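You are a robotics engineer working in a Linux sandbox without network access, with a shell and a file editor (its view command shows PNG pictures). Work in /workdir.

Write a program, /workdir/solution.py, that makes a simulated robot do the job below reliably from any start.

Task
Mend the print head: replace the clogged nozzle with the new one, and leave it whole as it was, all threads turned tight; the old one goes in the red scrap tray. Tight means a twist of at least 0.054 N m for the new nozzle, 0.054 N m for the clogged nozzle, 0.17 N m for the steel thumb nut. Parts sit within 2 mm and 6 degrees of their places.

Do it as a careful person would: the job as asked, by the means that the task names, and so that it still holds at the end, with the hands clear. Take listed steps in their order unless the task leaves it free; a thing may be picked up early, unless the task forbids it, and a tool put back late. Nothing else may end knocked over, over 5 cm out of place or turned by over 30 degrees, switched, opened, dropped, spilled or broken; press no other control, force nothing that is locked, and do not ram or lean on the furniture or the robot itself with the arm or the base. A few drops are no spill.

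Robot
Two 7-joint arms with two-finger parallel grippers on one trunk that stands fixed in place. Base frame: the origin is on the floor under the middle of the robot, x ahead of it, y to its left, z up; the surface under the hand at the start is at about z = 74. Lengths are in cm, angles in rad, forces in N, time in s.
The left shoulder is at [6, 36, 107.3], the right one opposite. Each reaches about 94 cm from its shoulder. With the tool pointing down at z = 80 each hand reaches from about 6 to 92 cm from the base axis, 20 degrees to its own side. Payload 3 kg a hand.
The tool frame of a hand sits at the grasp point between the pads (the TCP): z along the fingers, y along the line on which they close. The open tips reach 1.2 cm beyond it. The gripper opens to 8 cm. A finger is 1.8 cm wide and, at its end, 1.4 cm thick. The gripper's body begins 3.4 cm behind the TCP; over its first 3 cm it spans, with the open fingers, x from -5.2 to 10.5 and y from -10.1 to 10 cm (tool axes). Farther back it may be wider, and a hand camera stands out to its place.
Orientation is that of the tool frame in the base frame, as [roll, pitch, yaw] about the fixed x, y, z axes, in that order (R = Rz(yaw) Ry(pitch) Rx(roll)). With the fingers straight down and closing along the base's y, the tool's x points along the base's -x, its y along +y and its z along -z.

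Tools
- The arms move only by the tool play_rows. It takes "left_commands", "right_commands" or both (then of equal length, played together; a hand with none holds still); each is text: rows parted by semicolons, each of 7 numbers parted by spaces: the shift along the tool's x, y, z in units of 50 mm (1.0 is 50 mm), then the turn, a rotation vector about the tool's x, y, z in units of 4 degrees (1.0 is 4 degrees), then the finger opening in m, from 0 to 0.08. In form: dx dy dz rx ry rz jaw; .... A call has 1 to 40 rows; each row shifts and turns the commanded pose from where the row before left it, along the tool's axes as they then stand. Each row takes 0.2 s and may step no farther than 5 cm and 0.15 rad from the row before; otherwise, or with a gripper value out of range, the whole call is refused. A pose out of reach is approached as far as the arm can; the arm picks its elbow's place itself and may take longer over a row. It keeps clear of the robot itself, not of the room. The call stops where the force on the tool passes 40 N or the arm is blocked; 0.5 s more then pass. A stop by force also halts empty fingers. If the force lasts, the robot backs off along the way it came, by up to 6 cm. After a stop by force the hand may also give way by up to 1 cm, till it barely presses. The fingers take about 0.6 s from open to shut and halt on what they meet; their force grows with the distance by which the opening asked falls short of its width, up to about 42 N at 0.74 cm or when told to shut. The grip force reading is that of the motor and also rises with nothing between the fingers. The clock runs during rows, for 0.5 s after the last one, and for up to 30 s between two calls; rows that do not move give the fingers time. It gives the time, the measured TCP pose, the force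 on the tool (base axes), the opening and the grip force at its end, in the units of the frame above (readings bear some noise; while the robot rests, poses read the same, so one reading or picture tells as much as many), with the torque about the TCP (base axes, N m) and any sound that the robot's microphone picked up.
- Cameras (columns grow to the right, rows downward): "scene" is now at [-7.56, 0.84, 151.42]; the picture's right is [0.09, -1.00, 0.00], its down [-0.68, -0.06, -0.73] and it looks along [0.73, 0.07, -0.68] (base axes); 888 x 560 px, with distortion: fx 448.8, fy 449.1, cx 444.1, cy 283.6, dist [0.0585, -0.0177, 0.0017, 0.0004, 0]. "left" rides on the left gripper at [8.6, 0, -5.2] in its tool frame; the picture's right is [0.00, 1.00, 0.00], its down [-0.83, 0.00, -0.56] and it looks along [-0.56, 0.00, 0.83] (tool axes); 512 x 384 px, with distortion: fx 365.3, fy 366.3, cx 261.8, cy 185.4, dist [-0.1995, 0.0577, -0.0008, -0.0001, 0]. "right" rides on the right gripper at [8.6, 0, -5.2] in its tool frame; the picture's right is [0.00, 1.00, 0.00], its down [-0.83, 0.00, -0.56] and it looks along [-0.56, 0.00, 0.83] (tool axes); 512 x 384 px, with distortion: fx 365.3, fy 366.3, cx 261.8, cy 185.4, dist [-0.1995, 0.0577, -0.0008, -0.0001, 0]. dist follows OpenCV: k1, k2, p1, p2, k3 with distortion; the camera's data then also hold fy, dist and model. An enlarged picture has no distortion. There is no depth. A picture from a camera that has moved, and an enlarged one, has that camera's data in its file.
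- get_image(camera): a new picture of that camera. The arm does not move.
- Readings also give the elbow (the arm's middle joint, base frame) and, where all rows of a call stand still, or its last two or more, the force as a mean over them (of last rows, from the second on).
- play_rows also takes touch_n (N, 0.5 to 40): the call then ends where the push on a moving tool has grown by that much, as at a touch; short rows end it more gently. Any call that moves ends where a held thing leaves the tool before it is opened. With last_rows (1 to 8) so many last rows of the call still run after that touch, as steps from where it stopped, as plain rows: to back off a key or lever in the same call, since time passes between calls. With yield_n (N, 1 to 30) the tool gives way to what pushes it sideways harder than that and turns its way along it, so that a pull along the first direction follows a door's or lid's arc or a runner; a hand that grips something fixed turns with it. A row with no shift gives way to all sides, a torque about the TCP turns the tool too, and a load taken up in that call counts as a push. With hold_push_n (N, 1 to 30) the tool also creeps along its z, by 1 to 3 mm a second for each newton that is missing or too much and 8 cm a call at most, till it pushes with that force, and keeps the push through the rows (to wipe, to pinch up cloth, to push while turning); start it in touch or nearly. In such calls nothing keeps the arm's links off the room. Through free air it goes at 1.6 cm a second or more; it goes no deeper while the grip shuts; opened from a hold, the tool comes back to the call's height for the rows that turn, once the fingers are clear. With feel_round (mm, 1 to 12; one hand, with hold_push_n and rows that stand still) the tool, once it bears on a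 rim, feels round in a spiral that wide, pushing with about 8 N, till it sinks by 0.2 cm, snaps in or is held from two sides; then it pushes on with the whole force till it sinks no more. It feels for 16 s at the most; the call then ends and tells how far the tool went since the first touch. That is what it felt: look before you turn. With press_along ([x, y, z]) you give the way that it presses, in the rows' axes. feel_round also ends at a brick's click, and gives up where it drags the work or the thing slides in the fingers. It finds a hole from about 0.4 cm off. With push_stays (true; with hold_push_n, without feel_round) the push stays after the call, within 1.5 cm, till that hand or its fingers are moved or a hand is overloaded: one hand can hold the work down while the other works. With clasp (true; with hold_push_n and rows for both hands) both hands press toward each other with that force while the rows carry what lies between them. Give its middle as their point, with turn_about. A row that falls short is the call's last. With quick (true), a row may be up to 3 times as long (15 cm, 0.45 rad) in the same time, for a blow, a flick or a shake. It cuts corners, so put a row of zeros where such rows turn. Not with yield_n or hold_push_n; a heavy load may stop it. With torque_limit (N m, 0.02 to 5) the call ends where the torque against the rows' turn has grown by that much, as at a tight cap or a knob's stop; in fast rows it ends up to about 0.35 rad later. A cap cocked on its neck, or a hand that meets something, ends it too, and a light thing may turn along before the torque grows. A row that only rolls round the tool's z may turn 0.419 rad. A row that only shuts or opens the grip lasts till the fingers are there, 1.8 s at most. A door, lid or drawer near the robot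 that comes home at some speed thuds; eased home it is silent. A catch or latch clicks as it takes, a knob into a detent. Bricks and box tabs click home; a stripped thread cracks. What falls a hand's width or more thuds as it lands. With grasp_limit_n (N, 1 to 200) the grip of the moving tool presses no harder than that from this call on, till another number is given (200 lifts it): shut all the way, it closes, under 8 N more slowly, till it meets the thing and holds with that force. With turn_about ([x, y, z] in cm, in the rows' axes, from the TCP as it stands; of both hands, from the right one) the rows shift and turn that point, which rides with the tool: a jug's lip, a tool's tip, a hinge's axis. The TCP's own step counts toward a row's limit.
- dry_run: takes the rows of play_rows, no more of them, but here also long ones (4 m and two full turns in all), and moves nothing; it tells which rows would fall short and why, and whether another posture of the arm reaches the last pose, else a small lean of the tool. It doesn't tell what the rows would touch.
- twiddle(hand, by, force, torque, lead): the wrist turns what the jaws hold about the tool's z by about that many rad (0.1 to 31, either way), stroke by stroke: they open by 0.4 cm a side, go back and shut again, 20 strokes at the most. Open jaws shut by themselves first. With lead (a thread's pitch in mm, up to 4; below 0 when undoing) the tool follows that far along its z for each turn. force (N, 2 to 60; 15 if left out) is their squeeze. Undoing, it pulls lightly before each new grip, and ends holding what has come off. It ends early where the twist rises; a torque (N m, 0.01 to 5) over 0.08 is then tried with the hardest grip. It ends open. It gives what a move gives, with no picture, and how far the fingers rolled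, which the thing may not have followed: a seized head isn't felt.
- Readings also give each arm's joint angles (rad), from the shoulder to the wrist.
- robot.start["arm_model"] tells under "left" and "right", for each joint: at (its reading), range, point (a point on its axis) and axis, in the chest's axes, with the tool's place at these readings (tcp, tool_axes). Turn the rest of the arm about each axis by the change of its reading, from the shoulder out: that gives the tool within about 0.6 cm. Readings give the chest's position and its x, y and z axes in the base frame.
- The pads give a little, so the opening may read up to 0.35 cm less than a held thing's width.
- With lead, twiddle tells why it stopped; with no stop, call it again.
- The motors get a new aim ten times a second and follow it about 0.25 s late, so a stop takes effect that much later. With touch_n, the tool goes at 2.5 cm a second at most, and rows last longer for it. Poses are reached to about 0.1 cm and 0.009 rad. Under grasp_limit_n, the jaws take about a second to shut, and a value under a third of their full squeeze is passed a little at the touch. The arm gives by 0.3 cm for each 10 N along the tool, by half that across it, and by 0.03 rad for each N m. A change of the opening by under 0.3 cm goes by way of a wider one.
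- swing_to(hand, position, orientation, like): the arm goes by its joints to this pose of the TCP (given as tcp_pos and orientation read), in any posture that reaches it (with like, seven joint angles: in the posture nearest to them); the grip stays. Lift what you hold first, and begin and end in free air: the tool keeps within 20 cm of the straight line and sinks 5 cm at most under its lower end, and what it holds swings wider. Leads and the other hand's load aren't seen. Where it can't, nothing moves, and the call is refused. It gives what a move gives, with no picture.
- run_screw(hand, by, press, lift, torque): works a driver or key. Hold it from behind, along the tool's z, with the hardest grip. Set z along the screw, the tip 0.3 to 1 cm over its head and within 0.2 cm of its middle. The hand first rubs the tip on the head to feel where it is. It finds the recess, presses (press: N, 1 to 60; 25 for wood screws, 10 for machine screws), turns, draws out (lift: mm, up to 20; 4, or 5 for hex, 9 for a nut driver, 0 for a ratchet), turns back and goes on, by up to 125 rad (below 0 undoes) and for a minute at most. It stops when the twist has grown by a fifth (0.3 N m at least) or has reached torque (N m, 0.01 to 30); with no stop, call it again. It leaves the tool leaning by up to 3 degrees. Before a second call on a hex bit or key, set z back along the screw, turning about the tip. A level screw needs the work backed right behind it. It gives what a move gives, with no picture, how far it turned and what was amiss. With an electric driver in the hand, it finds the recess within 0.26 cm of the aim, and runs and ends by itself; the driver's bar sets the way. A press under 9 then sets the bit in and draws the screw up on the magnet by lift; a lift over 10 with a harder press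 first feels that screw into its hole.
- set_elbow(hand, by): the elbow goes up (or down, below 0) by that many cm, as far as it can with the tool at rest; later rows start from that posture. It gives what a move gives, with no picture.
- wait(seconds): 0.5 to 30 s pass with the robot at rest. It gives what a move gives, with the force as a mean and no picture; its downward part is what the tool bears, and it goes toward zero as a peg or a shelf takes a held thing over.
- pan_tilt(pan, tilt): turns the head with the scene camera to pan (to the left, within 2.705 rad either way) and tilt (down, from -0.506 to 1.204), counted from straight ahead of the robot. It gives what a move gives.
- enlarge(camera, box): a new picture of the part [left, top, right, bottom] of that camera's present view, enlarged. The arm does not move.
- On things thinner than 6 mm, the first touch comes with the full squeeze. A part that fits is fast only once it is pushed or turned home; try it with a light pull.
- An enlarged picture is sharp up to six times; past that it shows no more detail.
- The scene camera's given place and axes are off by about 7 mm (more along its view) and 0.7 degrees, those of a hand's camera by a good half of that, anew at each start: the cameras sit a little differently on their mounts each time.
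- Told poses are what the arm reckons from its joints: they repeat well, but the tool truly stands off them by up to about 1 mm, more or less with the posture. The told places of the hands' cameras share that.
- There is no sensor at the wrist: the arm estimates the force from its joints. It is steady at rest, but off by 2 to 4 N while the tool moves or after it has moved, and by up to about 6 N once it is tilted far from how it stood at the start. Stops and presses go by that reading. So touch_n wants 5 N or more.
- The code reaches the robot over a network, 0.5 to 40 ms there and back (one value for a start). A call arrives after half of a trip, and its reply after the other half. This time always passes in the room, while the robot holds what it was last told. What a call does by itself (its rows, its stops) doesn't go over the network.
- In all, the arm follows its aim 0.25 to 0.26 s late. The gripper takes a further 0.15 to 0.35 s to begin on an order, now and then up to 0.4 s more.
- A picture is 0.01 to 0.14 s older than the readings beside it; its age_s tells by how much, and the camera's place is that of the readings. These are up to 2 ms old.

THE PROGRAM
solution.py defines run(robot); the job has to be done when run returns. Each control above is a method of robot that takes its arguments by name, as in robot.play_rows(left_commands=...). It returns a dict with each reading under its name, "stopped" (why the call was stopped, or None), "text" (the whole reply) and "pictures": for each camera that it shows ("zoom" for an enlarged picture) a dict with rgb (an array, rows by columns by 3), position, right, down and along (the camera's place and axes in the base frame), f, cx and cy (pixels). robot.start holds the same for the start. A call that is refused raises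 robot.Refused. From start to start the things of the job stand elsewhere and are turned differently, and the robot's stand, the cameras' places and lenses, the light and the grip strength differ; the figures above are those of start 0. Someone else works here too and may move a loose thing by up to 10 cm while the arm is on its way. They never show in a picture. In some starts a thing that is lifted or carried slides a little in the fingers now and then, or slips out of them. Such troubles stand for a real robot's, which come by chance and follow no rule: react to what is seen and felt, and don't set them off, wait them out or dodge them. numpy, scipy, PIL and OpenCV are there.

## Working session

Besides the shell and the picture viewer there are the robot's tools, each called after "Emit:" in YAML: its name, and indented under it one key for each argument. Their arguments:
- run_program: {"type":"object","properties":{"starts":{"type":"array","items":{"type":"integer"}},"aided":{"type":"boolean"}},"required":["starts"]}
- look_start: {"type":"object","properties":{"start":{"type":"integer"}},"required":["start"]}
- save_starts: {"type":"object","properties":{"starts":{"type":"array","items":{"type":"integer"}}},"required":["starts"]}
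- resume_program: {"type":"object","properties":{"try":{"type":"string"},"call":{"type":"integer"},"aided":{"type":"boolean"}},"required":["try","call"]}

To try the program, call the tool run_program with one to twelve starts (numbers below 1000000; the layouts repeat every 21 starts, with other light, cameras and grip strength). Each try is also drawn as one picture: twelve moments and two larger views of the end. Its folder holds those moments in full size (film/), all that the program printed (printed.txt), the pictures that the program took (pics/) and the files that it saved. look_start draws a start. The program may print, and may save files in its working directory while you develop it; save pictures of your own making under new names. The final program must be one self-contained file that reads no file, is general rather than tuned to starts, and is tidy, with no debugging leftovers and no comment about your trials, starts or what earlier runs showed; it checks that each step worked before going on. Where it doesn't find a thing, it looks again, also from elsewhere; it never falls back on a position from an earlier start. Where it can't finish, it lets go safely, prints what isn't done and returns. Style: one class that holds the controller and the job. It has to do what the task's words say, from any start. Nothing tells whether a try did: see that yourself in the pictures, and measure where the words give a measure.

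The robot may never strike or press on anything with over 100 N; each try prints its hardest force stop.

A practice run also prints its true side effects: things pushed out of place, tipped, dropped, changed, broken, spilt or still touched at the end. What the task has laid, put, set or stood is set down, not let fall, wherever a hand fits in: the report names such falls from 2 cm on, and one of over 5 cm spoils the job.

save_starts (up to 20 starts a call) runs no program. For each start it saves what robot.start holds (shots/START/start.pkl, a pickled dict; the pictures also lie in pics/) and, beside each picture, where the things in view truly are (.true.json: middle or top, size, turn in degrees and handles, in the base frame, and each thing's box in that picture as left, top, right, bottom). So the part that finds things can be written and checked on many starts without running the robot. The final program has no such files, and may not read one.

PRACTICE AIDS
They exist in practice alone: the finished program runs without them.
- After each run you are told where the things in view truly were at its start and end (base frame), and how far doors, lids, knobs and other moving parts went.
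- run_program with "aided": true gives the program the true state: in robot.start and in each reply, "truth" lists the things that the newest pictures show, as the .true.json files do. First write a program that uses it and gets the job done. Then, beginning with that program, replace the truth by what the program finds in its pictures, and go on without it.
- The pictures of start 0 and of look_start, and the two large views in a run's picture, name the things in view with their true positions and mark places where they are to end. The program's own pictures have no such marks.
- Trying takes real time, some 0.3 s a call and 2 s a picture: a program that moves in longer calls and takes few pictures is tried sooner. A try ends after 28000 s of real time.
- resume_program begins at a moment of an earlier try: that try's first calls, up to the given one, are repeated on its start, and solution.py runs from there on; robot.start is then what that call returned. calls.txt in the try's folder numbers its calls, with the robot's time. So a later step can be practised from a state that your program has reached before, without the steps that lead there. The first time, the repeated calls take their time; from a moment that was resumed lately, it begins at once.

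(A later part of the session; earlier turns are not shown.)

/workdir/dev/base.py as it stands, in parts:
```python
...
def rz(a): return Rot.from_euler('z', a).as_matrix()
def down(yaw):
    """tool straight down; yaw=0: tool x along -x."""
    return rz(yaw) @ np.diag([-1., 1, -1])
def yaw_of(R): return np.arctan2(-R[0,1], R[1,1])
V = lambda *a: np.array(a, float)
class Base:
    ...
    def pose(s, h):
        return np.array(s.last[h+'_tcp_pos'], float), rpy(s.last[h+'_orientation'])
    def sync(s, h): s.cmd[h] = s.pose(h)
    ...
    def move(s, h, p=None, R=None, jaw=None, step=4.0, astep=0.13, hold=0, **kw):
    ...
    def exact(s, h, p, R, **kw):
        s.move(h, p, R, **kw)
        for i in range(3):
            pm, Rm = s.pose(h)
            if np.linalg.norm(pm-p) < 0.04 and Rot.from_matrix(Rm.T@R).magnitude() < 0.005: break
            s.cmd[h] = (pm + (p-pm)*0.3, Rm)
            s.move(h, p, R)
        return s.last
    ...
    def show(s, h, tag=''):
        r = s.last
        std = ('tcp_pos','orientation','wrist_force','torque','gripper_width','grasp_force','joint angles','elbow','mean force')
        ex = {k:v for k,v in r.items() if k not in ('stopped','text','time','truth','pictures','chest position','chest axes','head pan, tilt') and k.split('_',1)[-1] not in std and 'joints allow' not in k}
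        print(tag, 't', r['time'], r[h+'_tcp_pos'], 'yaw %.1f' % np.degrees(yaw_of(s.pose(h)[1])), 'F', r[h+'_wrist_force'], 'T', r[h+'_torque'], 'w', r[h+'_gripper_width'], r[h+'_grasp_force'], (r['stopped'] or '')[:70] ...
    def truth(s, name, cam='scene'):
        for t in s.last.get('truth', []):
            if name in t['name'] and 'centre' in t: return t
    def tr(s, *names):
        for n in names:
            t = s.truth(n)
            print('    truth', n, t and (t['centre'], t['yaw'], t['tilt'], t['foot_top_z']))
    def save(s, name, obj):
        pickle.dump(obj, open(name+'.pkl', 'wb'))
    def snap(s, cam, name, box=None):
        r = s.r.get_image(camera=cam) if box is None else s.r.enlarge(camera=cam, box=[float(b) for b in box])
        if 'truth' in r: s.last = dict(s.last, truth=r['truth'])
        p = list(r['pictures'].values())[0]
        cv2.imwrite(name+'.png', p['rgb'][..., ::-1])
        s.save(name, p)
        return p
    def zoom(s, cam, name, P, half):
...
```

```bash
cd /workdir; cat > dev/e11.py <<'E'
def run(robot):
    b = Base(robot); h='right'; D=np.radians
    C = V(76,-4,0); z=81.85
    b.move(h, jaw=0.023)
    for f in (10, 20, 200):
        b.exact(h, C+V(0,0,z), down(D(90)), jaw=0.023); b.move(h, jaw=0, grasp_limit_n=f)
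        f0=b.last[h+'_wrist_force'][2]; out=[]
        for k in range(1,14):
            r=b.move(h, C+V(0,0,z+0.1*k)); out.append((round(r[h+'_tcp_pos'][2]-z,2), round(r[h+'_wrist_force'][2]-f0,1)))
            if r[h+'_tcp_pos'][2]-z>0.3 or r['stopped']: break
        print(r[h+'_grasp_force'], out); b.move(h, jaw=0.023); b.sync(h)
    b.move(h, C+V(0,0,86))
    P=V(*b.truth('cover')['centre'][:2],0)
    b.move(h, P+V(0,0,86), down(0), jaw=0.045); b.exact(h, P+V(0,0,76.1), down(0), step=2)
    b.move(h, jaw=0, grasp_limit_n=15); b.move(h, P+V(0,0,86)); b.exact(h, C+V(0,0,84.8), down(D(90))); b.tr('cover')
    b.move(h, C+V(0,0,81), touch_n=6); b.show(h); b.tr('cover')
    b.move(h, b.pose(h)[0]-V(0,0,0.3)); b.show(h); b.tr('cover')
    b.move(h, jaw=0.04); b.move(h, C+V(0,0,86)); b.tr('cover')
    t=b.truth('duct'); a=D(t['yaw']+90); P=V(*t['centre'][:2],0)+rz(a)@V(0,0.8,0)
    b.move(h, P+V(0,0,86), down(a+D(90)), jaw=0.07); b.exact(h, P+V(0,0,76.0), down(a+D(90)), step=2); b.show(h)
    b.move(h, jaw=0, grasp_limit_n=20); b.show(h); b.tr('duct'); b.move(h, P+V(0,0,86)); b.exact(h, C+V(0.43,0,85), down(D(90))); b.tr('duct'); b.snap(h,'b0')
    b.move(h, C+V(0.43,0,81.5), touch_n=6); b.show(h); b.tr('duct'); b.snap(h,'b1')
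    b.move(h, jaw=0.065); b.move(h, C+V(0,0,86)); b.tr('duct')
    P=V(*b.truth('nut')['centre'][:2],0); N=V(76,-9,0)
    b.move(h, P+V(0,0,86), down(0), jaw=0.045); b.exact(h, P+V(0,0,75.9), down(0), step=2)
    b.move(h, jaw=0, grasp_limit_n=20); b.move(h, P+V(0,0,86)); b.exact(h, N+V(0,0,84.5), down(D(135))); b.tr('nut')
    b.move(h, N+V(0,0,82), touch_n=5); b.show(h); b.tr('nut')
E
cat dev/base.py dev/e11.py > solution.py; tail -1 runs/015_start3/calls.txt
```

```text
631 861.4 s play_rows
```

Emit:
resume_program:
  try: "runs/015_start3"
  call: 631
  aided: true

```text
start 3: the program ran to its end; ended at 957 s after 83 calls; force stops 0; side effects: head nut is still touched; picture: runs/016_start3/film.png
truly, at the start (base frame, cm): cooling duct middle [76.4, -4.8, 81.2], turned -90.0 degrees; new nozzle middle [71.4, -13.8, 76.0], turned 158.0 degrees; silicone heater cover middle [76.0, -4.0, 80.7], turned -90.0 degrees; steel thumb nut middle [76.0, -9.0, 81.5], turned -90.0 degrees; clogged nozzle middle [76.0, -4.0, 80.4], turned -90.0 degrees; red scrap tray top [77.0, 11.5, 74.4], turned -90.0 degrees; printed plant pot middle [65.0, -34.0, 76.4], turned -90.0 degrees; printed impeller middle [65.0, -43.0, 75.3], turned -70.0 degrees; shipping label middle [84.2, -39.3, 81.5], turned -45.0 degrees; red scrap tray middle [77.0, 11.5, 75.2], turned -90.0 degrees; label feeder middle [86.1, -37.4, 77.7], turned -45.0 degrees
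truly, at the end (base frame, cm): cooling duct middle [76.4, -4.8, 81.2], turned -90.0 degrees; steel thumb nut middle [76.0, -9.0, 82.0], turned -14.0 degrees; clogged nozzle middle [74.8, 9.4, 75.1], turned 125.0 degrees; red scrap tray top [77.1, 11.5, 74.4], turned -90.0 degrees; red scrap tray middle [77.1, 11.5, 75.2], turned -90.0 degrees; leaflet middle [102.3, -1.4, 87.3], turned -88.0 degrees; printed plant pot middle [65.0, -34.0, 76.4], turned -90.0 degrees; label feeder middle [86.1, -37.4, 77.7], turned -45.0 degrees; shipping label middle [84.2, -39.3, 81.5], turned -45.0 degrees; printed impeller middle [65.0, -43.0, 75.3], turned -70.0 degrees
truly, parts that move: small shipping carton left bottom flap turns from 90 (shut) to 0 (open) degrees: 0 at the start, 0 to 0 on the way, 0 at the end; small shipping carton left wall turns from 90 (shut) to 0 (open) degrees: 2 at the start, 2 to 2 on the way, 2 at the end
10.2 [(0.01, -2.0), (0.01, -5.0), (0.14, -5.8), (0.3, -7.3)]
17.7 [(-0.05, -2.5), (-0.05, -5.0), (-0.05, -7.6), (-0.01, -10.0), (0.14, -11.0), (0.34, -10.3)]
40.2 [(0.0, -3.6), (0.0, -7.2), (0.01, -9.7), (0.01, -12.2), (0.01, -15.3), (0.01, -18.1), (0.01, -20.1), (0.05, -21.1), (0.19, -21.6), (0.22, -24.1), (0.29, -24.3), (0.43, -23.7)]
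    truth cover ([76.1, -4.0, 83.8], -90.0, 1, [82.7, 85.0])
 t 920.7 [75.99, -3.99, 81.59] yaw 89.9 F [0.7, -0.6, 0.0] T [-0.03, 0.0, 0.03] w 2.57 12.5 stopped in row 1 (right hand): the force on the tool changed by as muc {'heard': 'snap'}
    truth cover ([76.0, -4.0, 80.7], -90.0, 0, [79.5, 81.8])
 t 921.4 [75.99, -3.99, 81.59] yaw 89.9 F [-1.1, -1.7, 4.6] T [-0.05, 0.03, 0.07] w 2.57 12.6  
    truth cover ([76.0, -4.0, 80.7], -90.0, 0, [79.5, 81.8])
    truth cover ([76.0, -4.0, 80.7], -90.0, 0, [79.5, 81.8])
 t 928.8 [63.36, 0.18, 75.99] yaw 93.6 F [1.8, -0.2, -2.0] T [-0.03, 0.2, -0.02] w 6.97 0.1  
 t 930.5 [63.36, 0.18, 76.0] yaw 93.6 F [1.5, -0.7, -1.4] T [0.03, 0.17, -0.02] w 5.03 19.3  
    truth duct ([63.4, -0.6, 75.0], -86.0, 0, [74.0, 76.0])
    truth duct ([76.5, -4.9, 83.9], -90.0, 1, [82.7, 85.0])
 t 937.5 [76.39, -3.95, 82.27] yaw 90.0 F [3.2, 2.1, -1.0] T [-0.05, 0.15, -0.01] w 5.02 18.6 stopped in row 1 (right hand): the force on the tool changed by as muc 
    truth duct ([76.4, -4.8, 81.2], -90.0, 1, [80.2, 82.2])
    truth duct ([76.4, -4.8, 81.2], -90.0, 0, [80.2, 82.2])
    truth nut ([76.0, -9.0, 83.6], -14.0, 1, [82.7, 84.6])
 t 957.5 [75.96, -8.96, 83.0] yaw 135.1 F [2.8, 0.2, 1.9] T [-0.15, 0.11, 0.13] w 2.34 19.1 stopped in row 1 (right hand): the force on the tool changed by as muc 
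    truth nut ([76.0, -9.0, 82.0], -14.0, 0, [81.1, 83.0])
```

```bash
cd /workdir; cat > dev/e12.py <<'E'
def run(robot):
    b = Base(robot); h='right'; D=np.radians
    N=V(76,-9,0); z=83.0; out=[]
    def log(tag):
        t=b.truth('nut'); r=b.last
        print(tag, '%.1f'%np.degrees(yaw_of(b.pose(h)[1])), 'z', r[h+'_tcp_pos'][2], 'T', r[h+'_torque'][2], 'w', r[h+'_gripper_width'], r[h+'_grasp_force'], t and (t['yaw'], t['foot_top_z'][0]), r.get('heard',''), (r['stopped'] or '')[:60])
    b.move(h, jaw=0.031)
    prev=None; forces=[12]*40
    for i in range(40):
        b.exact(h, N+V(0,0,z), down(D(135)), astep=0.3)
        b.move(h, jaw=0, grasp_limit_n=12)
        b.move(h, N+V(0,0,z-0.06), down(D(45)), astep=0.3)
        y=b.truth('nut')['yaw']; out.append(y)
        z=max(z-0.02,82.5); b.move(h, jaw=0.031)
        if prev is not None and abs(y-prev)<2: break
        prev=y
    print(out)
    for f in (16,20,25,30,35,200,200):
        b.exact(h, N+V(0,0,z), down(D(135)), astep=0.3); b.zoom(h,'n%d'%f,N+V(0,0,82.3),1.8)
        b.move(h, jaw=0, grasp_limit_n=f)
        b.move(h, R=down(D(75)), astep=0.1); log('f %d'%f); b.move(h, jaw=0.031)
    for tq in (0.15,0.2,0.25,0.3,0.35):
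        b.exact(h, N+V(0,0,z), down(D(135)), astep=0.3)
        b.move(h, jaw=0, grasp_limit_n=200)
        b.move(h, R=down(D(100)), astep=0.05, torque_limit=tq); log('tq %.2f'%tq); b.move(h, jaw=0.031)
    b.move(h, N+V(0,0,90))
E
cat dev/base.py dev/e12.py > solution.py; tail -1 runs/016_start3/calls.txt
```

```text
714 957.5 s play_rows
```

Emit:
resume_program:
  try: "runs/016_start3"
  call: 714
  aided: true

```text
start 3: the program ran to its end; ended at 1265 s after 263 calls; force stops 0; side effects: none; picture: runs/017_start3/film.png
truly, at the start (base frame, cm): cooling duct middle [76.4, -4.8, 81.2], turned -90.0 degrees; new nozzle middle [71.4, -13.8, 76.0], turned 158.0 degrees; silicone heater cover middle [76.0, -4.0, 80.7], turned -90.0 degrees; steel thumb nut middle [76.0, -9.0, 81.5], turned -90.0 degrees; clogged nozzle middle [76.0, -4.0, 80.4], turned -90.0 degrees; red scrap tray top [77.0, 11.5, 74.4], turned -90.0 degrees; printed plant pot middle [65.0, -34.0, 76.4], turned -90.0 degrees; printed impeller middle [65.0, -43.0, 75.3], turned -70.0 degrees; shipping label middle [84.2, -39.3, 81.5], turned -45.0 degrees; red scrap tray middle [77.0, 11.5, 75.2], turned -90.0 degrees; label feeder middle [86.1, -37.4, 77.7], turned -45.0 degrees
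truly, at the end (base frame, cm): cooling duct middle [76.5, -4.8, 81.2], turned -89.0 degrees; new nozzle middle [76.0, -4.0, 80.4], turned -146.0 degrees; silicone heater cover middle [76.0, -4.0, 80.7], turned -90.0 degrees; steel thumb nut middle [76.0, -9.0, 81.5], turned -47.0 degrees; clogged nozzle middle [74.8, 9.4, 75.1], turned 125.0 degrees; red scrap tray top [77.1, 11.5, 74.4], turned -90.0 degrees; red scrap tray middle [77.1, 11.5, 75.2], turned -90.0 degrees; leaflet middle [102.3, -1.4, 87.3], turned -88.0 degrees; printed plant pot middle [65.0, -34.0, 76.4], turned -90.0 degrees; label feeder middle [86.1, -37.4, 77.7], turned -45.0 degrees; shipping label middle [84.2, -39.3, 81.5], turned -45.0 degrees; printed impeller middle [65.0, -43.0, 75.3], turned -70.0 degrees
truly, parts that move: small shipping carton left bottom flap turns from 90 (shut) to 0 (open) degrees: 0 at the start, 0 to 0 on the way, 0 at the end
[-105.0, 165.0, 75.0, -15.0, -104.0, 166.0, 77.0, -9.0, -99.0, 173.0, 83.0, -1.0, -91.0, 179.0, 89.0, -1.0, -90.0, 180.0, 90.0, 0.0, -91.0, 179.0, 90.0, 0.0, -28.0, -29.0]
f 16 74.9 z 82.48 T -0.15 w 2.3 13.0 (-31.0, 80.6)  
f 20 75.4 z 82.51 T -0.12 w 2.29 20.0 (-33.0, 80.6)  
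f 25 74.9 z 82.5 T -0.05 w 2.3 23.8 (-35.0, 80.6)  
f 30 75.3 z 82.53 T -0.04 w 2.3 27.8 (-37.0, 80.6)  
f 35 75.2 z 82.52 T -0.03 w 2.32 29.6 (-38.0, 80.6)  
f 200 75.6 z 82.5 T 0.23 w 2.32 40.0 (-45.0, 80.6)  
f 200 75.0 z 82.5 T 0.13 w 2.32 39.5 (-46.0, 80.6)  
tq 0.15 134.6 z 82.53 T -0.22 w 2.32 40.5 (-46.0, 80.6)  stopped in row 2 (right hand): the torque grew by the amount
tq 0.20 118.0 z 82.51 T -0.15 w 2.26 40.0 (-46.0, 80.6)  stopped in row 7 (right hand): the torque grew by the amount
tq 0.25 112.1 z 82.53 T 0.06 w 2.28 40.1 (-46.0, 80.6)  stopped in row 10 (right hand): the torque grew by the amoun
tq 0.30 117.9 z 82.52 T -0.22 w 2.26 40.2 (-47.0, 80.6)  stopped in row 8 (right hand): the torque grew by the amount
tq 0.35 115.2 z 82.51 T -0.01 w 2.26 40.2 (-47.0, 80.6)  stopped in row 9 (right hand): the torque grew by the amount
```

```bash
cd /workdir; cat > dev/e13.py <<'E'
def run(robot):
    b = Base(robot); D=np.radians
    b.move('left', V(38,40,110), down(0)); b.move('right', V(38,-40,110), down(0))
    b.snap('scene','s0')
    T=b.last['truth']; b.save('truth',T)
    N=V(*b.truth('nut')['centre']); psi=D(b.truth('nut')['yaw']+90); C=N+rz(psi)@V(0,5,0)
    b.zoom('scene','s1',C-V(0,0,6),45)
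    b.zoom('scene','s2',C-V(0,0,4),16)
    if b.truth('new'): b.zoom('scene','s3',b.truth('new')['centre'],22)
    d={h:max(np.hypot(*(p[:2]-V(6,s*36))) for p in (N,C)) for h,s in (('left',1),('right',-1))}
    h=min(d,key=d.get); s=1 if h=='right' else -1
    M=(N+C)/2; M[2]=87
    b.move(h, M+V(-6,0,8), down(0), jaw=0.04)
    for i,a in enumerate((-45,15,75,135,190)):
        y=D(a)*s+(D(10)*s)
        b.move(h, M, down(y), astep=0.14, hold=1)
        p=b.snap(h,'v%d'%i,[64,96,448,384]); b.save('v%d_r'%i,{k:v for k,v in b.last.items()}); 
        if i in(1,3): b.snap(h,'w%d'%i)
    b.move(h, R=down(D(100)*s)); b.move(h, V(M[0]-10,M[1],92), down(D(10)*s))
    for i,j in enumerate((0.015,0.04,0.075)):
        b.move(h, jaw=j, hold=1); b.snap(h,'f%d'%i,[32,48,480,384]); b.save('f%d_r'%i,b.last)
    b.move(h, jaw=0); print(h, b.last[h+'_grasp_force'])
E
cat dev/base.py dev/e13.py > solution.py
```

```text
(no output)
```

Emit:
run_program:
  starts: [0,1,2,5,7,10,12,14,16,17,19,20]
  aided: true

```text
start 0: the program ran to its end; ended at 31 s after 28 calls; force stops 0; side effects: none; picture: runs/018_start0/film.png
truly, at the start (base frame, cm): cooling duct middle [76.4, 0.2, 81.2], turned -90.0 degrees; new nozzle middle [66.3, -16.8, 76.0], turned -162.0 degrees; silicone heater cover middle [76.0, 1.0, 80.7], turned -90.0 degrees; steel thumb nut middle [76.0, -4.0, 81.5], turned -90.0 degrees; clogged nozzle middle [76.0, 1.0, 80.4], turned -90.0 degrees; red scrap tray top [77.0, 16.5, 74.4], turned -90.0 degrees; printed plant pot middle [65.0, -29.0, 76.4], turned -90.0 degrees; printed impeller middle [65.0, -38.0, 75.3], turned -70.0 degrees; shipping label middle [84.2, -34.3, 81.5], turned -45.0 degrees; red scrap tray middle [77.0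, 16.5, 75.2], turned -90.0 degrees; label feeder middle [86.1, -32.4, 77.7], turned -45.0 degrees
truly, at the end (base frame, cm): cooling duct middle [76.4, 0.2, 81.2], turned -90.0 degrees; new nozzle middle [66.3, -16.8, 76.0], turned -162.0 degrees; silicone heater cover middle [76.0, 1.0, 80.7], turned -90.0 degrees; steel thumb nut middle [76.0, -4.0, 81.5], turned -90.0 degrees; clogged nozzle middle [76.0, 1.0, 80.4], turned -90.0 degrees; red scrap tray top [77.0, 16.5, 74.4], turned -90.0 degrees; red scrap tray middle [77.0, 16.5, 75.2], turned -90.0 degrees; printed plant pot middle [65.0, -29.0, 76.4], turned -90.0 degrees; leaflet middle [101.9, 1.0, 87.3], turned -88.0 degrees; shipping label middle [84.2, -34.3, 81.5], turned -45.0 degrees; label feeder middle [86.1, -32.4, 77.7], turned -45.0 degrees; printed impeller middle [65.0, -38.0, 75.3], turned -70.0 degrees
right 29.3

start 1: the program ran to its end; ended at 31 s after 28 calls; force stops 0; side effects: none; picture: runs/018_start1/film.png
truly, at the start (base frame, cm): cooling duct middle [76.4, 5.2, 81.2], turned -90.0 degrees; new nozzle middle [66.4, 17.8, 76.0], turned -64.0 degrees; silicone heater cover middle [76.0, 6.0, 80.7], turned -90.0 degrees; steel thumb nut middle [76.0, 1.0, 81.5], turned -90.0 degrees; clogged nozzle middle [76.0, 6.0, 80.4], turned -90.0 degrees; red scrap tray top [77.0, 21.5, 74.4], turned -90.0 degrees; printed plant pot middle [65.0, -24.0, 76.4], turned -90.0 degrees; printed impeller middle [65.0, -33.0, 75.3], turned -70.0 degrees; shipping label middle [84.2, -29.3, 81.5], turned -45.0 degrees; label feeder middle [86.1, -27.4, 77.7], turned -45.0 degrees; red scrap tray middle [77.0, 21.5, 75.2], turned -90.0 degrees; small shipping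 carton left bottom flap middle [64.5, -48.0, 74.8], turned to 0.0 degrees (shut 90.0, open 0.0); small shipping carton left wall middle [73.0, -48.0, 74.8], turned to 2.0 degrees (shut 90.0, open 0.0); small shipping carton front bottom flap middle [64.1, -51.5, 74.2], turned to 0.0 degrees (shut 90.0, open 0.0)
truly, at the end (base frame, cm): cooling duct middle [76.4, 5.2, 81.2], turned -90.0 degrees; new nozzle middle [66.4, 17.8, 76.0], turned -64.0 degrees; silicone heater cover middle [76.0, 6.0, 80.7], turned -90.0 degrees; steel thumb nut middle [76.0, 1.0, 81.5], turned -90.0 degrees; clogged nozzle middle [76.0, 6.0, 80.4], turned -90.0 degrees; red scrap tray top [77.0, 21.5, 74.4], turned -90.0 degrees; red scrap tray middle [77.0, 21.5, 75.2], turned -90.0 degrees; printed plant pot middle [65.0, -24.0, 76.4], turned -90.0 degrees; leaflet middle [101.9, 10.0, 87.3], turned -79.0 degrees; shipping label middle [84.2, -29.3, 81.5], turned -45.0 degrees; label feeder middle [86.1, -27.4, 77.7], turned -45.0 degrees; printed impeller middle [65.0, -33.0, 75.3], turned -70.0 degrees; small shipping carton left bottom flap middle [64.5, -48.0, 74.8], turned to 0.0 degrees (shut 90.0, open 0.0)
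truly, parts that move: small shipping carton left bottom flap turns from 90 (shut) to 0 (open) degrees: 0 at the start, 0 to 0 on the way, 0 at the end; small shipping carton left wall turns from 90 (shut) to 0 (open) degrees: 2 at the start, 2 to 2 on the way, 2 at the end; small shipping carton front bottom flap turns from 90 (shut) to 0 (open) degrees: 0 at the start, 0 to 0 on the way, 0 at the end
left 28.2

start 2: the program ran to its end; ended at 31 s after 28 calls; force stops 0; side effects: none; picture: runs/018_start2/film.png
truly, at the start (base frame, cm): cooling duct middle [76.4, -9.8, 81.2], turned -90.0 degrees; new nozzle middle [92.1, -30.4, 76.0], turned -131.0 degrees; silicone heater cover middle [76.0, -9.0, 80.7], turned -90.0 degrees; steel thumb nut middle [76.0, -14.0, 81.5], turned -90.0 degrees; clogged nozzle middle [76.0, -9.0, 80.4], turned -90.0 degrees; red scrap tray top [77.0, 6.5, 74.4], turned -90.0 degrees; printed plant pot middle [65.0, -39.0, 76.4], turned -90.0 degrees; red scrap tray middle [77.0, 6.5, 75.2], turned -90.0 degrees; printed impeller middle [65.0, -48.0, 75.3], turned -70.0 degrees
truly, at the end (base frame, cm): cooling duct middle [76.4, -9.8, 81.2], turned -90.0 degrees; new nozzle middle [92.1, -30.4, 76.0], turned -131.0 degrees; silicone heater cover middle [76.0, -9.0, 80.7], turned -90.0 degrees; steel thumb nut middle [76.0, -14.0, 81.5], turned -90.0 degrees; clogged nozzle middle [76.0, -9.0, 80.4], turned -90.0 degrees; red scrap tray top [77.0, 6.5, 74.4], turned -90.0 degrees; red scrap tray middle [77.0, 6.5, 75.2], turned -90.0 degrees; printed plant pot middle [65.0, -39.0, 76.4], turned -90.0 degrees; shipping label middle [84.2, -44.3, 81.5], turned -45.0 degrees; label feeder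 middle [86.1, -42.4, 77.7], turned -45.0 degrees; printed impeller middle [65.0, -48.0, 75.3], turned -70.0 degrees; leaflet middle [105.9, -5.6, 87.3], turned -96.0 degrees
right 33.0

start 5: the program ran to its end; ended at 31 s after 28 calls; force stops 0; side effects: none; picture: runs/018_start5/film.png
truly, at the start (base frame, cm): cooling duct middle [61.0, -16.5, 81.2], turned -45.0 degrees; new nozzle middle [86.5, -19.0, 76.0], turned -90.0 degrees; silicone heater cover middle [60.1, -16.3, 80.7], turned -45.0 degrees; steel thumb nut middle [63.6, -19.8, 81.5], turned -45.0 degrees; clogged nozzle middle [60.1, -16.3, 80.4], turned -45.0 degrees; red scrap tray top [72.6, -10.5, 74.4], turned -67.0 degrees; leaflet middle [84.2, 4.2, 87.3], turned -44.0 degrees; red scrap tray middle [72.6, -10.5, 75.2], turned -67.0 degrees; printed plant pot middle [73.5, -45.3, 76.4], turned -45.0 degrees
truly, at the end (base frame, cm): cooling duct middle [61.0, -16.5, 81.2], turned -45.0 degrees; new nozzle middle [86.5, -19.0, 76.0], turned -90.0 degrees; silicone heater cover middle [60.1, -16.3, 80.7], turned -45.0 degrees; steel thumb nut middle [63.6, -19.8, 81.5], turned -45.0 degrees; clogged nozzle middle [60.1, -16.3, 80.4], turned -45.0 degrees; red scrap tray top [72.6, -10.5, 74.4], turned -67.0 degrees; red scrap tray middle [72.6, -10.5, 75.2], turned -67.0 degrees; printed plant pot middle [73.5, -45.3, 76.4], turned -45.0 degrees; leaflet middle [84.2, 4.2, 87.3], turned -44.0 degrees; label feeder middle [90.9, -32.8, 77.7], turned 0.0 degrees
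right 32.6

start 7: the program ran to its end; ended at 30 s after 28 calls; force stops 0; side effects: none; picture: runs/018_start7/film.png
truly, at the start (base frame, cm): cooling duct middle [76.4, 10.2, 81.2], turned -90.0 degrees; new nozzle middle [87.4, 20.5, 76.0], turned -51.0 degrees; silicone heater cover middle [76.0, 11.0, 80.7], turned -90.0 degrees; steel thumb nut middle [76.0, 6.0, 81.5], turned -90.0 degrees; clogged nozzle middle [76.0, 11.0, 80.4], turned -90.0 degrees; red scrap tray top [77.0, 26.5, 74.4], turned -90.0 degrees; printed plant pot middle [65.0, -19.0, 76.4], turned -90.0 degrees; printed impeller middle [65.0, -28.0, 75.3], turned -70.0 degrees; red scrap tray middle [77.0, 26.5, 75.2], turned -90.0 degrees; shipping label middle [84.2, -24.3, 81.5], turned -45.0 degrees
truly, at the end (base frame, cm): cooling duct middle [76.4, 10.2, 81.2], turned -90.0 degrees; new nozzle middle [87.4, 20.5, 76.0], turned -51.0 degrees; silicone heater cover middle [76.0, 11.0, 80.7], turned -90.0 degrees; steel thumb nut middle [76.0, 6.0, 81.5], turned -90.0 degrees; clogged nozzle middle [76.0, 11.0, 80.4], turned -90.0 degrees; red scrap tray top [77.0, 26.5, 74.4], turned -90.0 degrees; red scrap tray middle [77.0, 26.5, 75.2], turned -90.0 degrees; printed plant pot middle [65.0, -19.0, 76.4], turned -90.0 degrees; leaflet middle [102.8, 16.4, 87.3], turned -91.0 degrees; shipping label middle [84.2, -24.3, 81.5], turned -45.0 degrees; label feeder middle [86.1, -22.4, 77.7], turned -45.0 degrees; printed impeller middle [65.0, -28.0, 75.3], turned -70.0 degrees; small shipping carton left bottom flap middle [64.5, -43.0, 74.8], turned to 0.0 degrees (shut 90.0, open 0.0); small shipping carton front bottom flap middle [64.1, -46.5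, 74.2], turned to 0.0 degrees (shut 90.0, open 0.0)
truly, parts that move: small shipping carton left bottom flap turns from 90 (shut) to 0 (open) degrees: 0 at the start, 0 to 0 on the way, 0 at the end; small shipping carton front bottom flap turns from 90 (shut) to 0 (open) degrees: 0 at the start, 0 to 0 on the way, 0 at the end
left 33.6

start 10: the program ran to its end; ended at 30 s after 28 calls; force stops 0; side effects: none; picture: runs/018_start10/film.png
truly, at the start (base frame, cm): cooling duct middle [76.4, 5.2, 81.2], turned -90.0 degrees; new nozzle middle [80.7, 3.0, 76.6], turned -95.0 degrees; silicone heater cover middle [76.0, 6.0, 80.7], turned -90.0 degrees; steel thumb nut middle [76.0, 1.0, 81.5], turned -90.0 degrees; clogged nozzle middle [76.0, 6.0, 80.4], turned -90.0 degrees; red scrap tray top [77.0, 21.5, 74.4], turned -90.0 degrees; printed plant pot middle [65.0, -24.0, 76.4], turned -90.0 degrees; shipping label middle [84.2, -29.3, 81.5], turned -45.0 degrees; printed impeller middle [65.0, -33.0, 75.3], turned -70.0 degrees; label feeder middle [86.1, -27.4, 77.7], turned -45.0 degrees; red scrap tray middle [77.0, 21.5, 75.2], turned -90.0 degrees; small shipping carton left bottom flap middle [64.5, -48.0, 74.8], turned to 0.0 degrees (shut 90.0, open 0.0)
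truly, at the end (base frame, cm): cooling duct middle [76.4, 5.2, 81.2], turned -90.0 degrees; new nozzle middle [80.7, 3.0, 76.6], turned -95.0 degrees; silicone heater cover middle [76.0, 6.0, 80.7], turned -90.0 degrees; steel thumb nut middle [76.0, 1.0, 81.5], turned -90.0 degrees; clogged nozzle middle [76.0, 6.0, 80.4], turned -90.0 degrees; red scrap tray top [77.0, 21.5, 74.4], turned -90.0 degrees; red scrap tray middle [77.0, 21.5, 75.2], turned -90.0 degrees; printed plant pot middle [65.0, -24.0, 76.4], turned -90.0 degrees; leaflet middle [99.5, 5.4, 87.3], turned -102.0 degrees; shipping label middle [84.2, -29.3, 81.5], turned -45.0 degrees; label feeder middle [86.1, -27.4, 77.7], turned -45.0 degrees; printed impeller middle [65.0, -33.0, 75.3], turned -70.0 degrees; small shipping carton left bottom flap middle [64.5, -48.0, 74.8], turned to 0.0 degrees (shut 90.0, open 0.0)
truly, parts that move: small shipping carton left bottom flap turns from 90 (shut) to 0 (open) degrees: 0 at the start, 0 to 0 on the way, 0 at the end
left 31.1

start 12: the program ran to its end; ended at 30 s after 28 calls; force stops 0; side effects: none; picture: runs/018_start12/film.png
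truly, at the start (base frame, cm): cooling duct middle [68.0, -9.4, 81.2], turned -45.0 degrees; new nozzle middle [85.3, -11.5, 76.0], turned 30.0 degrees; silicone heater cover middle [67.2, -9.2, 80.7], turned -45.0 degrees; steel thumb nut middle [70.7, -12.7, 81.5], turned -45.0 degrees; clogged nozzle middle [67.2, -9.2, 80.4], turned -45.0 degrees; red scrap tray top [75.8, -3.2, 74.4], turned 131.0 degrees; leaflet middle [85.4, 14.4, 87.3], turned -39.0 degrees; red scrap tray middle [75.8, -3.2, 75.2], turned 131.0 degrees; printed plant pot middle [80.6, -38.2, 76.4], turned -45.0 degrees
truly, at the end (base frame, cm): cooling duct middle [68.0, -9.4, 81.2], turned -45.0 degrees; new nozzle middle [85.3, -11.5, 76.0], turned 30.0 degrees; silicone heater cover middle [67.2, -9.2, 80.7], turned -45.0 degrees; steel thumb nut middle [70.7, -12.7, 81.5], turned -45.0 degrees; clogged nozzle middle [67.2, -9.2, 80.4], turned -45.0 degrees; red scrap tray top [75.8, -3.2, 74.4], turned 131.0 degrees; red scrap tray middle [75.8, -3.2, 75.2], turned 131.0 degrees; leaflet middle [85.4, 14.4, 87.3], turned -39.0 degrees; printed plant pot middle [80.6, -38.2, 76.4], turned -45.0 degrees; label feeder middle [97.9, -25.7, 77.7], turned 0.0 degrees; shipping label middle [97.9, -28.3, 81.5], turned 0.0 degrees
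right 26.4

start 14: the program ran to its end; ended at 33 s after 28 calls; force stops 0; side effects: none; picture: runs/018_start14/film.png
truly, at the start (base frame, cm): cooling duct middle [76.4, 5.2, 81.2], turned -90.0 degrees; new nozzle middle [92.4, -13.4, 76.0], turned -5.0 degrees; silicone heater cover middle [76.0, 6.0, 80.7], turned -90.0 degrees; steel thumb nut middle [76.0, 1.0, 81.5], turned -90.0 degrees; clogged nozzle middle [76.0, 6.0, 80.4], turned -90.0 degrees; red scrap tray top [77.0, 21.5, 74.4], turned -90.0 degrees; printed plant pot middle [65.0, -24.0, 76.4], turned -90.0 degrees; printed impeller middle [65.0, -33.0, 75.3], turned -70.0 degrees; shipping label middle [84.2, -29.3, 81.5], turned -45.0 degrees; label feeder middle [86.1, -27.4, 77.7], turned -45.0 degrees; red scrap tray middle [77.0, 21.5, 75.2], turned -90.0 degrees; small shipping carton left bottom flap middle [64.5, -48.0, 74.8], turned to 0.0 degrees (shut 90.0, open 0.0); small shipping carton left wall middle [73.0, -48.0, 74.8], turned to 2.0 degrees (shut 90.0, open 0.0); small shipping carton front bottom flap middle [64.1, -51.5, 74.2], turned to 0.0 degrees (shut 90.0, open 0.0); small shipping carton left top flap middle [81.5, -48.0, 74.8], turned to 0.0 degrees (shut 90.0, open 0.0); small shipping carton middle [73.0, -51.5, 74.2], turned -90.0 degrees
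truly, at the end (base frame, cm): cooling duct middle [76.4, 5.2, 81.2], turned -90.0 degrees; new nozzle middle [92.4, -13.4, 76.0], turned -5.0 degrees; silicone heater cover middle [76.0, 6.0, 80.7], turned -90.0 degrees; steel thumb nut middle [76.0, 1.0, 81.5], turned -90.0 degrees; clogged nozzle middle [76.0, 6.0, 80.4], turned -90.0 degrees; red scrap tray top [77.0, 21.5, 74.4], turned -90.0 degrees; red scrap tray middle [77.0, 21.5, 75.2], turned -90.0 degrees; printed plant pot middle [65.0, -24.0, 76.4], turned -90.0 degrees; shipping label middle [84.2, -29.3, 81.5], turned -45.0 degrees; label feeder middle [86.1, -27.4, 77.7], turned -45.0 degrees; printed impeller middle [65.0, -33.0, 75.3], turned -70.0 degrees; leaflet middle [105.9, 10.3, 87.3], turned -92.0 degrees; small shipping carton left bottom flap middle [64.5, -48.0, 74.8], turned to 0.0 degrees (shut 90.0, open 0.0)
truly, parts that move: small shipping carton left bottom flap turns from 90 (shut) to 0 (open) degrees: 0 at the start, 0 to 0 on the way, 0 at the end; small shipping carton left wall turns from 90 (shut) to 0 (open) degrees: 2 at the start, 2 to 2 on the way, 2 at the end; small shipping carton front bottom flap turns from 90 (shut) to 0 (open) degrees: 0 at the start, 0 to 0 on the way, 0 at the end; small shipping carton left top flap turns from 90 (shut) to 0 (open) degrees: 0 at the start, 0 to 0 on the way, 0 at the end
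left 32.3

start 16: the program crashed; ended at 0 s after 1 calls; force stops 0; side effects: none; picture: runs/018_start16/film.png
truly, at the start (base frame, cm): cooling duct middle [68.0, -9.4, 81.2], turned -45.0 degrees; new nozzle middle [78.2, -3.0, 76.0], turned -101.0 degrees; silicone heater cover middle [67.2, -9.2, 80.7], turned -45.0 degrees; steel thumb nut middle [70.7, -12.7, 81.5], turned -45.0 degrees; clogged nozzle middle [67.2, -9.2, 80.4], turned -45.0 degrees; red scrap tray top [56.9, 2.5, 74.4], turned -45.0 degrees; printed plant pot middle [80.6, -38.2, 76.4], turned -45.0 degrees; red scrap tray middle [56.9, 2.5, 75.2], turned -45.0 degrees; printed impeller middle [87.0, -44.6, 75.3], turned -25.0 degrees
truly, at the end (base frame, cm): cooling duct middle [68.0, -9.4, 81.2], turned -45.0 degrees; new nozzle middle [78.2, -3.0, 76.0], turned -101.0 degrees; silicone heater cover middle [67.2, -9.2, 80.7], turned -45.0 degrees; steel thumb nut middle [70.7, -12.7, 81.5], turned -45.0 degrees; clogged nozzle middle [67.2, -9.2, 80.4], turned -45.0 degrees; red scrap tray top [56.9, 2.5, 74.4], turned -45.0 degrees; printed plant pot middle [80.6, -38.2, 76.4], turned -45.0 degrees; red scrap tray middle [56.9, 2.5, 75.2], turned -45.0 degrees; printed impeller middle [87.0, -44.6, 75.3], turned -25.0 degrees
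Traceback (most recent call last):
  File "solution.py", line 93, in run
    b.move('left', V(38,40,110), down(0)); b.move('right', V(38,-40,110), down(0))
    ~~~~~~^^^^^^^^^^^^^^^^^^^^^^^^^^^^^^^
  File "solution.py", line 41, in move
    s.last = s.r.play_rows(**{h+'_commands': ';'.join(rows[i:i+40])}, **kw)
             ~~~~~~~~~~~~~^^^^^^^^^^^^^^^^^^^^^^^^^^^^^^^^^^^^^^^^^^^^^^^^^
Refused: 0.0801 is not a number from 0 to 0.08

start 17: the program ran to its end; ended at 29 s after 28 calls; force stops 0; side effects: none; picture: runs/018_start17/film.png
truly, at the start (base frame, cm): cooling duct middle [76.4, 10.2, 81.2], turned -90.0 degrees; new nozzle middle [85.9, 28.2, 76.0], turned 59.0 degrees; silicone heater cover middle [76.0, 11.0, 80.7], turned -90.0 degrees; steel thumb nut middle [76.0, 6.0, 81.5], turned -90.0 degrees; clogged nozzle middle [76.0, 11.0, 80.4], turned -90.0 degrees; red scrap tray top [77.0, 26.5, 74.4], turned -90.0 degrees; printed plant pot middle [65.0, -19.0, 76.4], turned -90.0 degrees; red scrap tray middle [77.0, 26.5, 75.2], turned -90.0 degrees; printed impeller middle [65.0, -28.0, 75.3], turned -70.0 degrees; shipping label middle [84.2, -24.3, 81.5], turned -45.0 degrees
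truly, at the end (base frame, cm): cooling duct middle [76.4, 10.2, 81.2], turned -90.0 degrees; new nozzle middle [85.9, 28.2, 76.0], turned 59.0 degrees; silicone heater cover middle [76.0, 11.0, 80.7], turned -90.0 degrees; steel thumb nut middle [76.0, 6.0, 81.5], turned -90.0 degrees; clogged nozzle middle [76.0, 11.0, 80.4], turned -90.0 degrees; red scrap tray top [77.0, 26.5, 74.4], turned -90.0 degrees; red scrap tray middle [77.0, 26.5, 75.2], turned -90.0 degrees; printed plant pot middle [65.0, -19.0, 76.4], turned -90.0 degrees; leaflet middle [102.7, 14.8, 87.3], turned -95.0 degrees; shipping label middle [84.2, -24.3, 81.5], turned -45.0 degrees; label feeder middle [86.1, -22.4, 77.7], turned -45.0 degrees; printed impeller middle [65.0, -28.0, 75.3], turned -70.0 degrees; small shipping carton left bottom flap middle [64.5, -43.0, 74.8], turned to 0.0 degrees (shut 90.0, open 0.0); small shipping carton front bottom flap middle [64.1, -46.5, 74.2], turned to 0.0 degrees (shut 90.0, open 0.0)
truly, parts that move: small shipping carton left bottom flap turns from 90 (shut) to 0 (open) degrees: 0 at the start, 0 to 0 on the way, 0 at the end; small shipping carton front bottom flap turns from 90 (shut) to 0 (open) degrees: 0 at the start, 0 to 0 on the way, 0 at the end
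left 25.9

start 19: the program ran to its end; ended at 32 s after 28 calls; force stops 0; side effects: none; picture: runs/018_start19/film.png
truly, at the start (base frame, cm): cooling duct middle [75.1, -2.3, 81.2], turned -45.0 degrees; new nozzle middle [68.6, -8.4, 76.0], turned 176.0 degrees; silicone heater cover middle [74.2, -2.1, 80.7], turned -45.0 degrees; steel thumb nut middle [77.8, -5.7, 81.5], turned -45.0 degrees; clogged nozzle middle [74.2, -2.1, 80.4], turned -45.0 degrees; red scrap tray top [64.0, 9.5, 74.4], turned -45.0 degrees; red scrap tray middle [64.0, 9.5, 75.2], turned -45.0 degrees; leaflet middle [94.5, 17.1, 87.3], turned -57.0 degrees
truly, at the end (base frame, cm): cooling duct middle [75.1, -2.3, 81.2], turned -45.0 degrees; new nozzle middle [68.6, -8.4, 76.0], turned 176.0 degrees; silicone heater cover middle [74.2, -2.1, 80.7], turned -45.0 degrees; steel thumb nut middle [77.8, -5.7, 81.5], turned -45.0 degrees; clogged nozzle middle [74.2, -2.1, 80.4], turned -45.0 degrees; red scrap tray top [64.0, 9.5, 74.4], turned -45.0 degrees; red scrap tray middle [64.0, 9.5, 75.2], turned -45.0 degrees; leaflet middle [94.5, 17.1, 87.3], turned -57.0 degrees; printed plant pot middle [87.7, -31.1, 76.4], turned -45.0 degrees; label feeder middle [105.0, -18.7, 77.7], turned 0.0 degrees; shipping label middle [105.0, -21.3, 81.5], turned 0.0 degrees
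right 34.3

start 20: the program crashed; ended at 0 s after 1 calls; force stops 0; side effects: none; picture: runs/018_start20/film.png
truly, at the start (base frame, cm): cooling duct middle [81.4, 10.2, 81.2], turned -90.0 degrees; new nozzle middle [77.3, 12.3, 76.6], turned -53.0 degrees; silicone heater cover middle [81.0, 11.0, 80.7], turned -90.0 degrees; steel thumb nut middle [81.0, 6.0, 81.5], turned -90.0 degrees; clogged nozzle middle [81.0, 11.0, 80.4], turned -90.0 degrees; red scrap tray top [82.0, 26.5, 74.4], turned -90.0 degrees; printed plant pot middle [70.0, -19.0, 76.4], turned -90.0 degrees; printed impeller middle [70.0, -28.0, 75.3], turned -70.0 degrees
truly, at the end (base frame, cm): cooling duct middle [81.4, 10.2, 81.2], turned -90.0 degrees; new nozzle middle [77.3, 12.3, 76.6], turned -53.0 degrees; silicone heater cover middle [81.0, 11.0, 80.7], turned -90.0 degrees; steel thumb nut middle [81.0, 6.0, 81.5], turned -90.0 degrees; clogged nozzle middle [81.0, 11.0, 80.4], turned -90.0 degrees; red scrap tray top [82.0, 26.5, 74.4], turned -90.0 degrees; printed plant pot middle [70.0, -19.0, 76.4], turned -90.0 degrees; printed impeller middle [70.0, -28.0, 75.3], turned -70.0 degrees
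Traceback (most recent call last):
  File "solution.py", line 93, in run
    b.move('left', V(38,40,110), down(0)); b.move('right', V(38,-40,110), down(0))
    ~~~~~~^^^^^^^^^^^^^^^^^^^^^^^^^^^^^^^
  File "solution.py", line 41, in move
    s.last = s.r.play_rows(**{h+'_commands': ';'.join(rows[i:i+40])}, **kw)
             ~~~~~~~~~~~~~^^^^^^^^^^^^^^^^^^^^^^^^^^^^^^^^^^^^^^^^^^^^^^^^^
Refused: 0.0801 is not a number from 0 to 0.08
```

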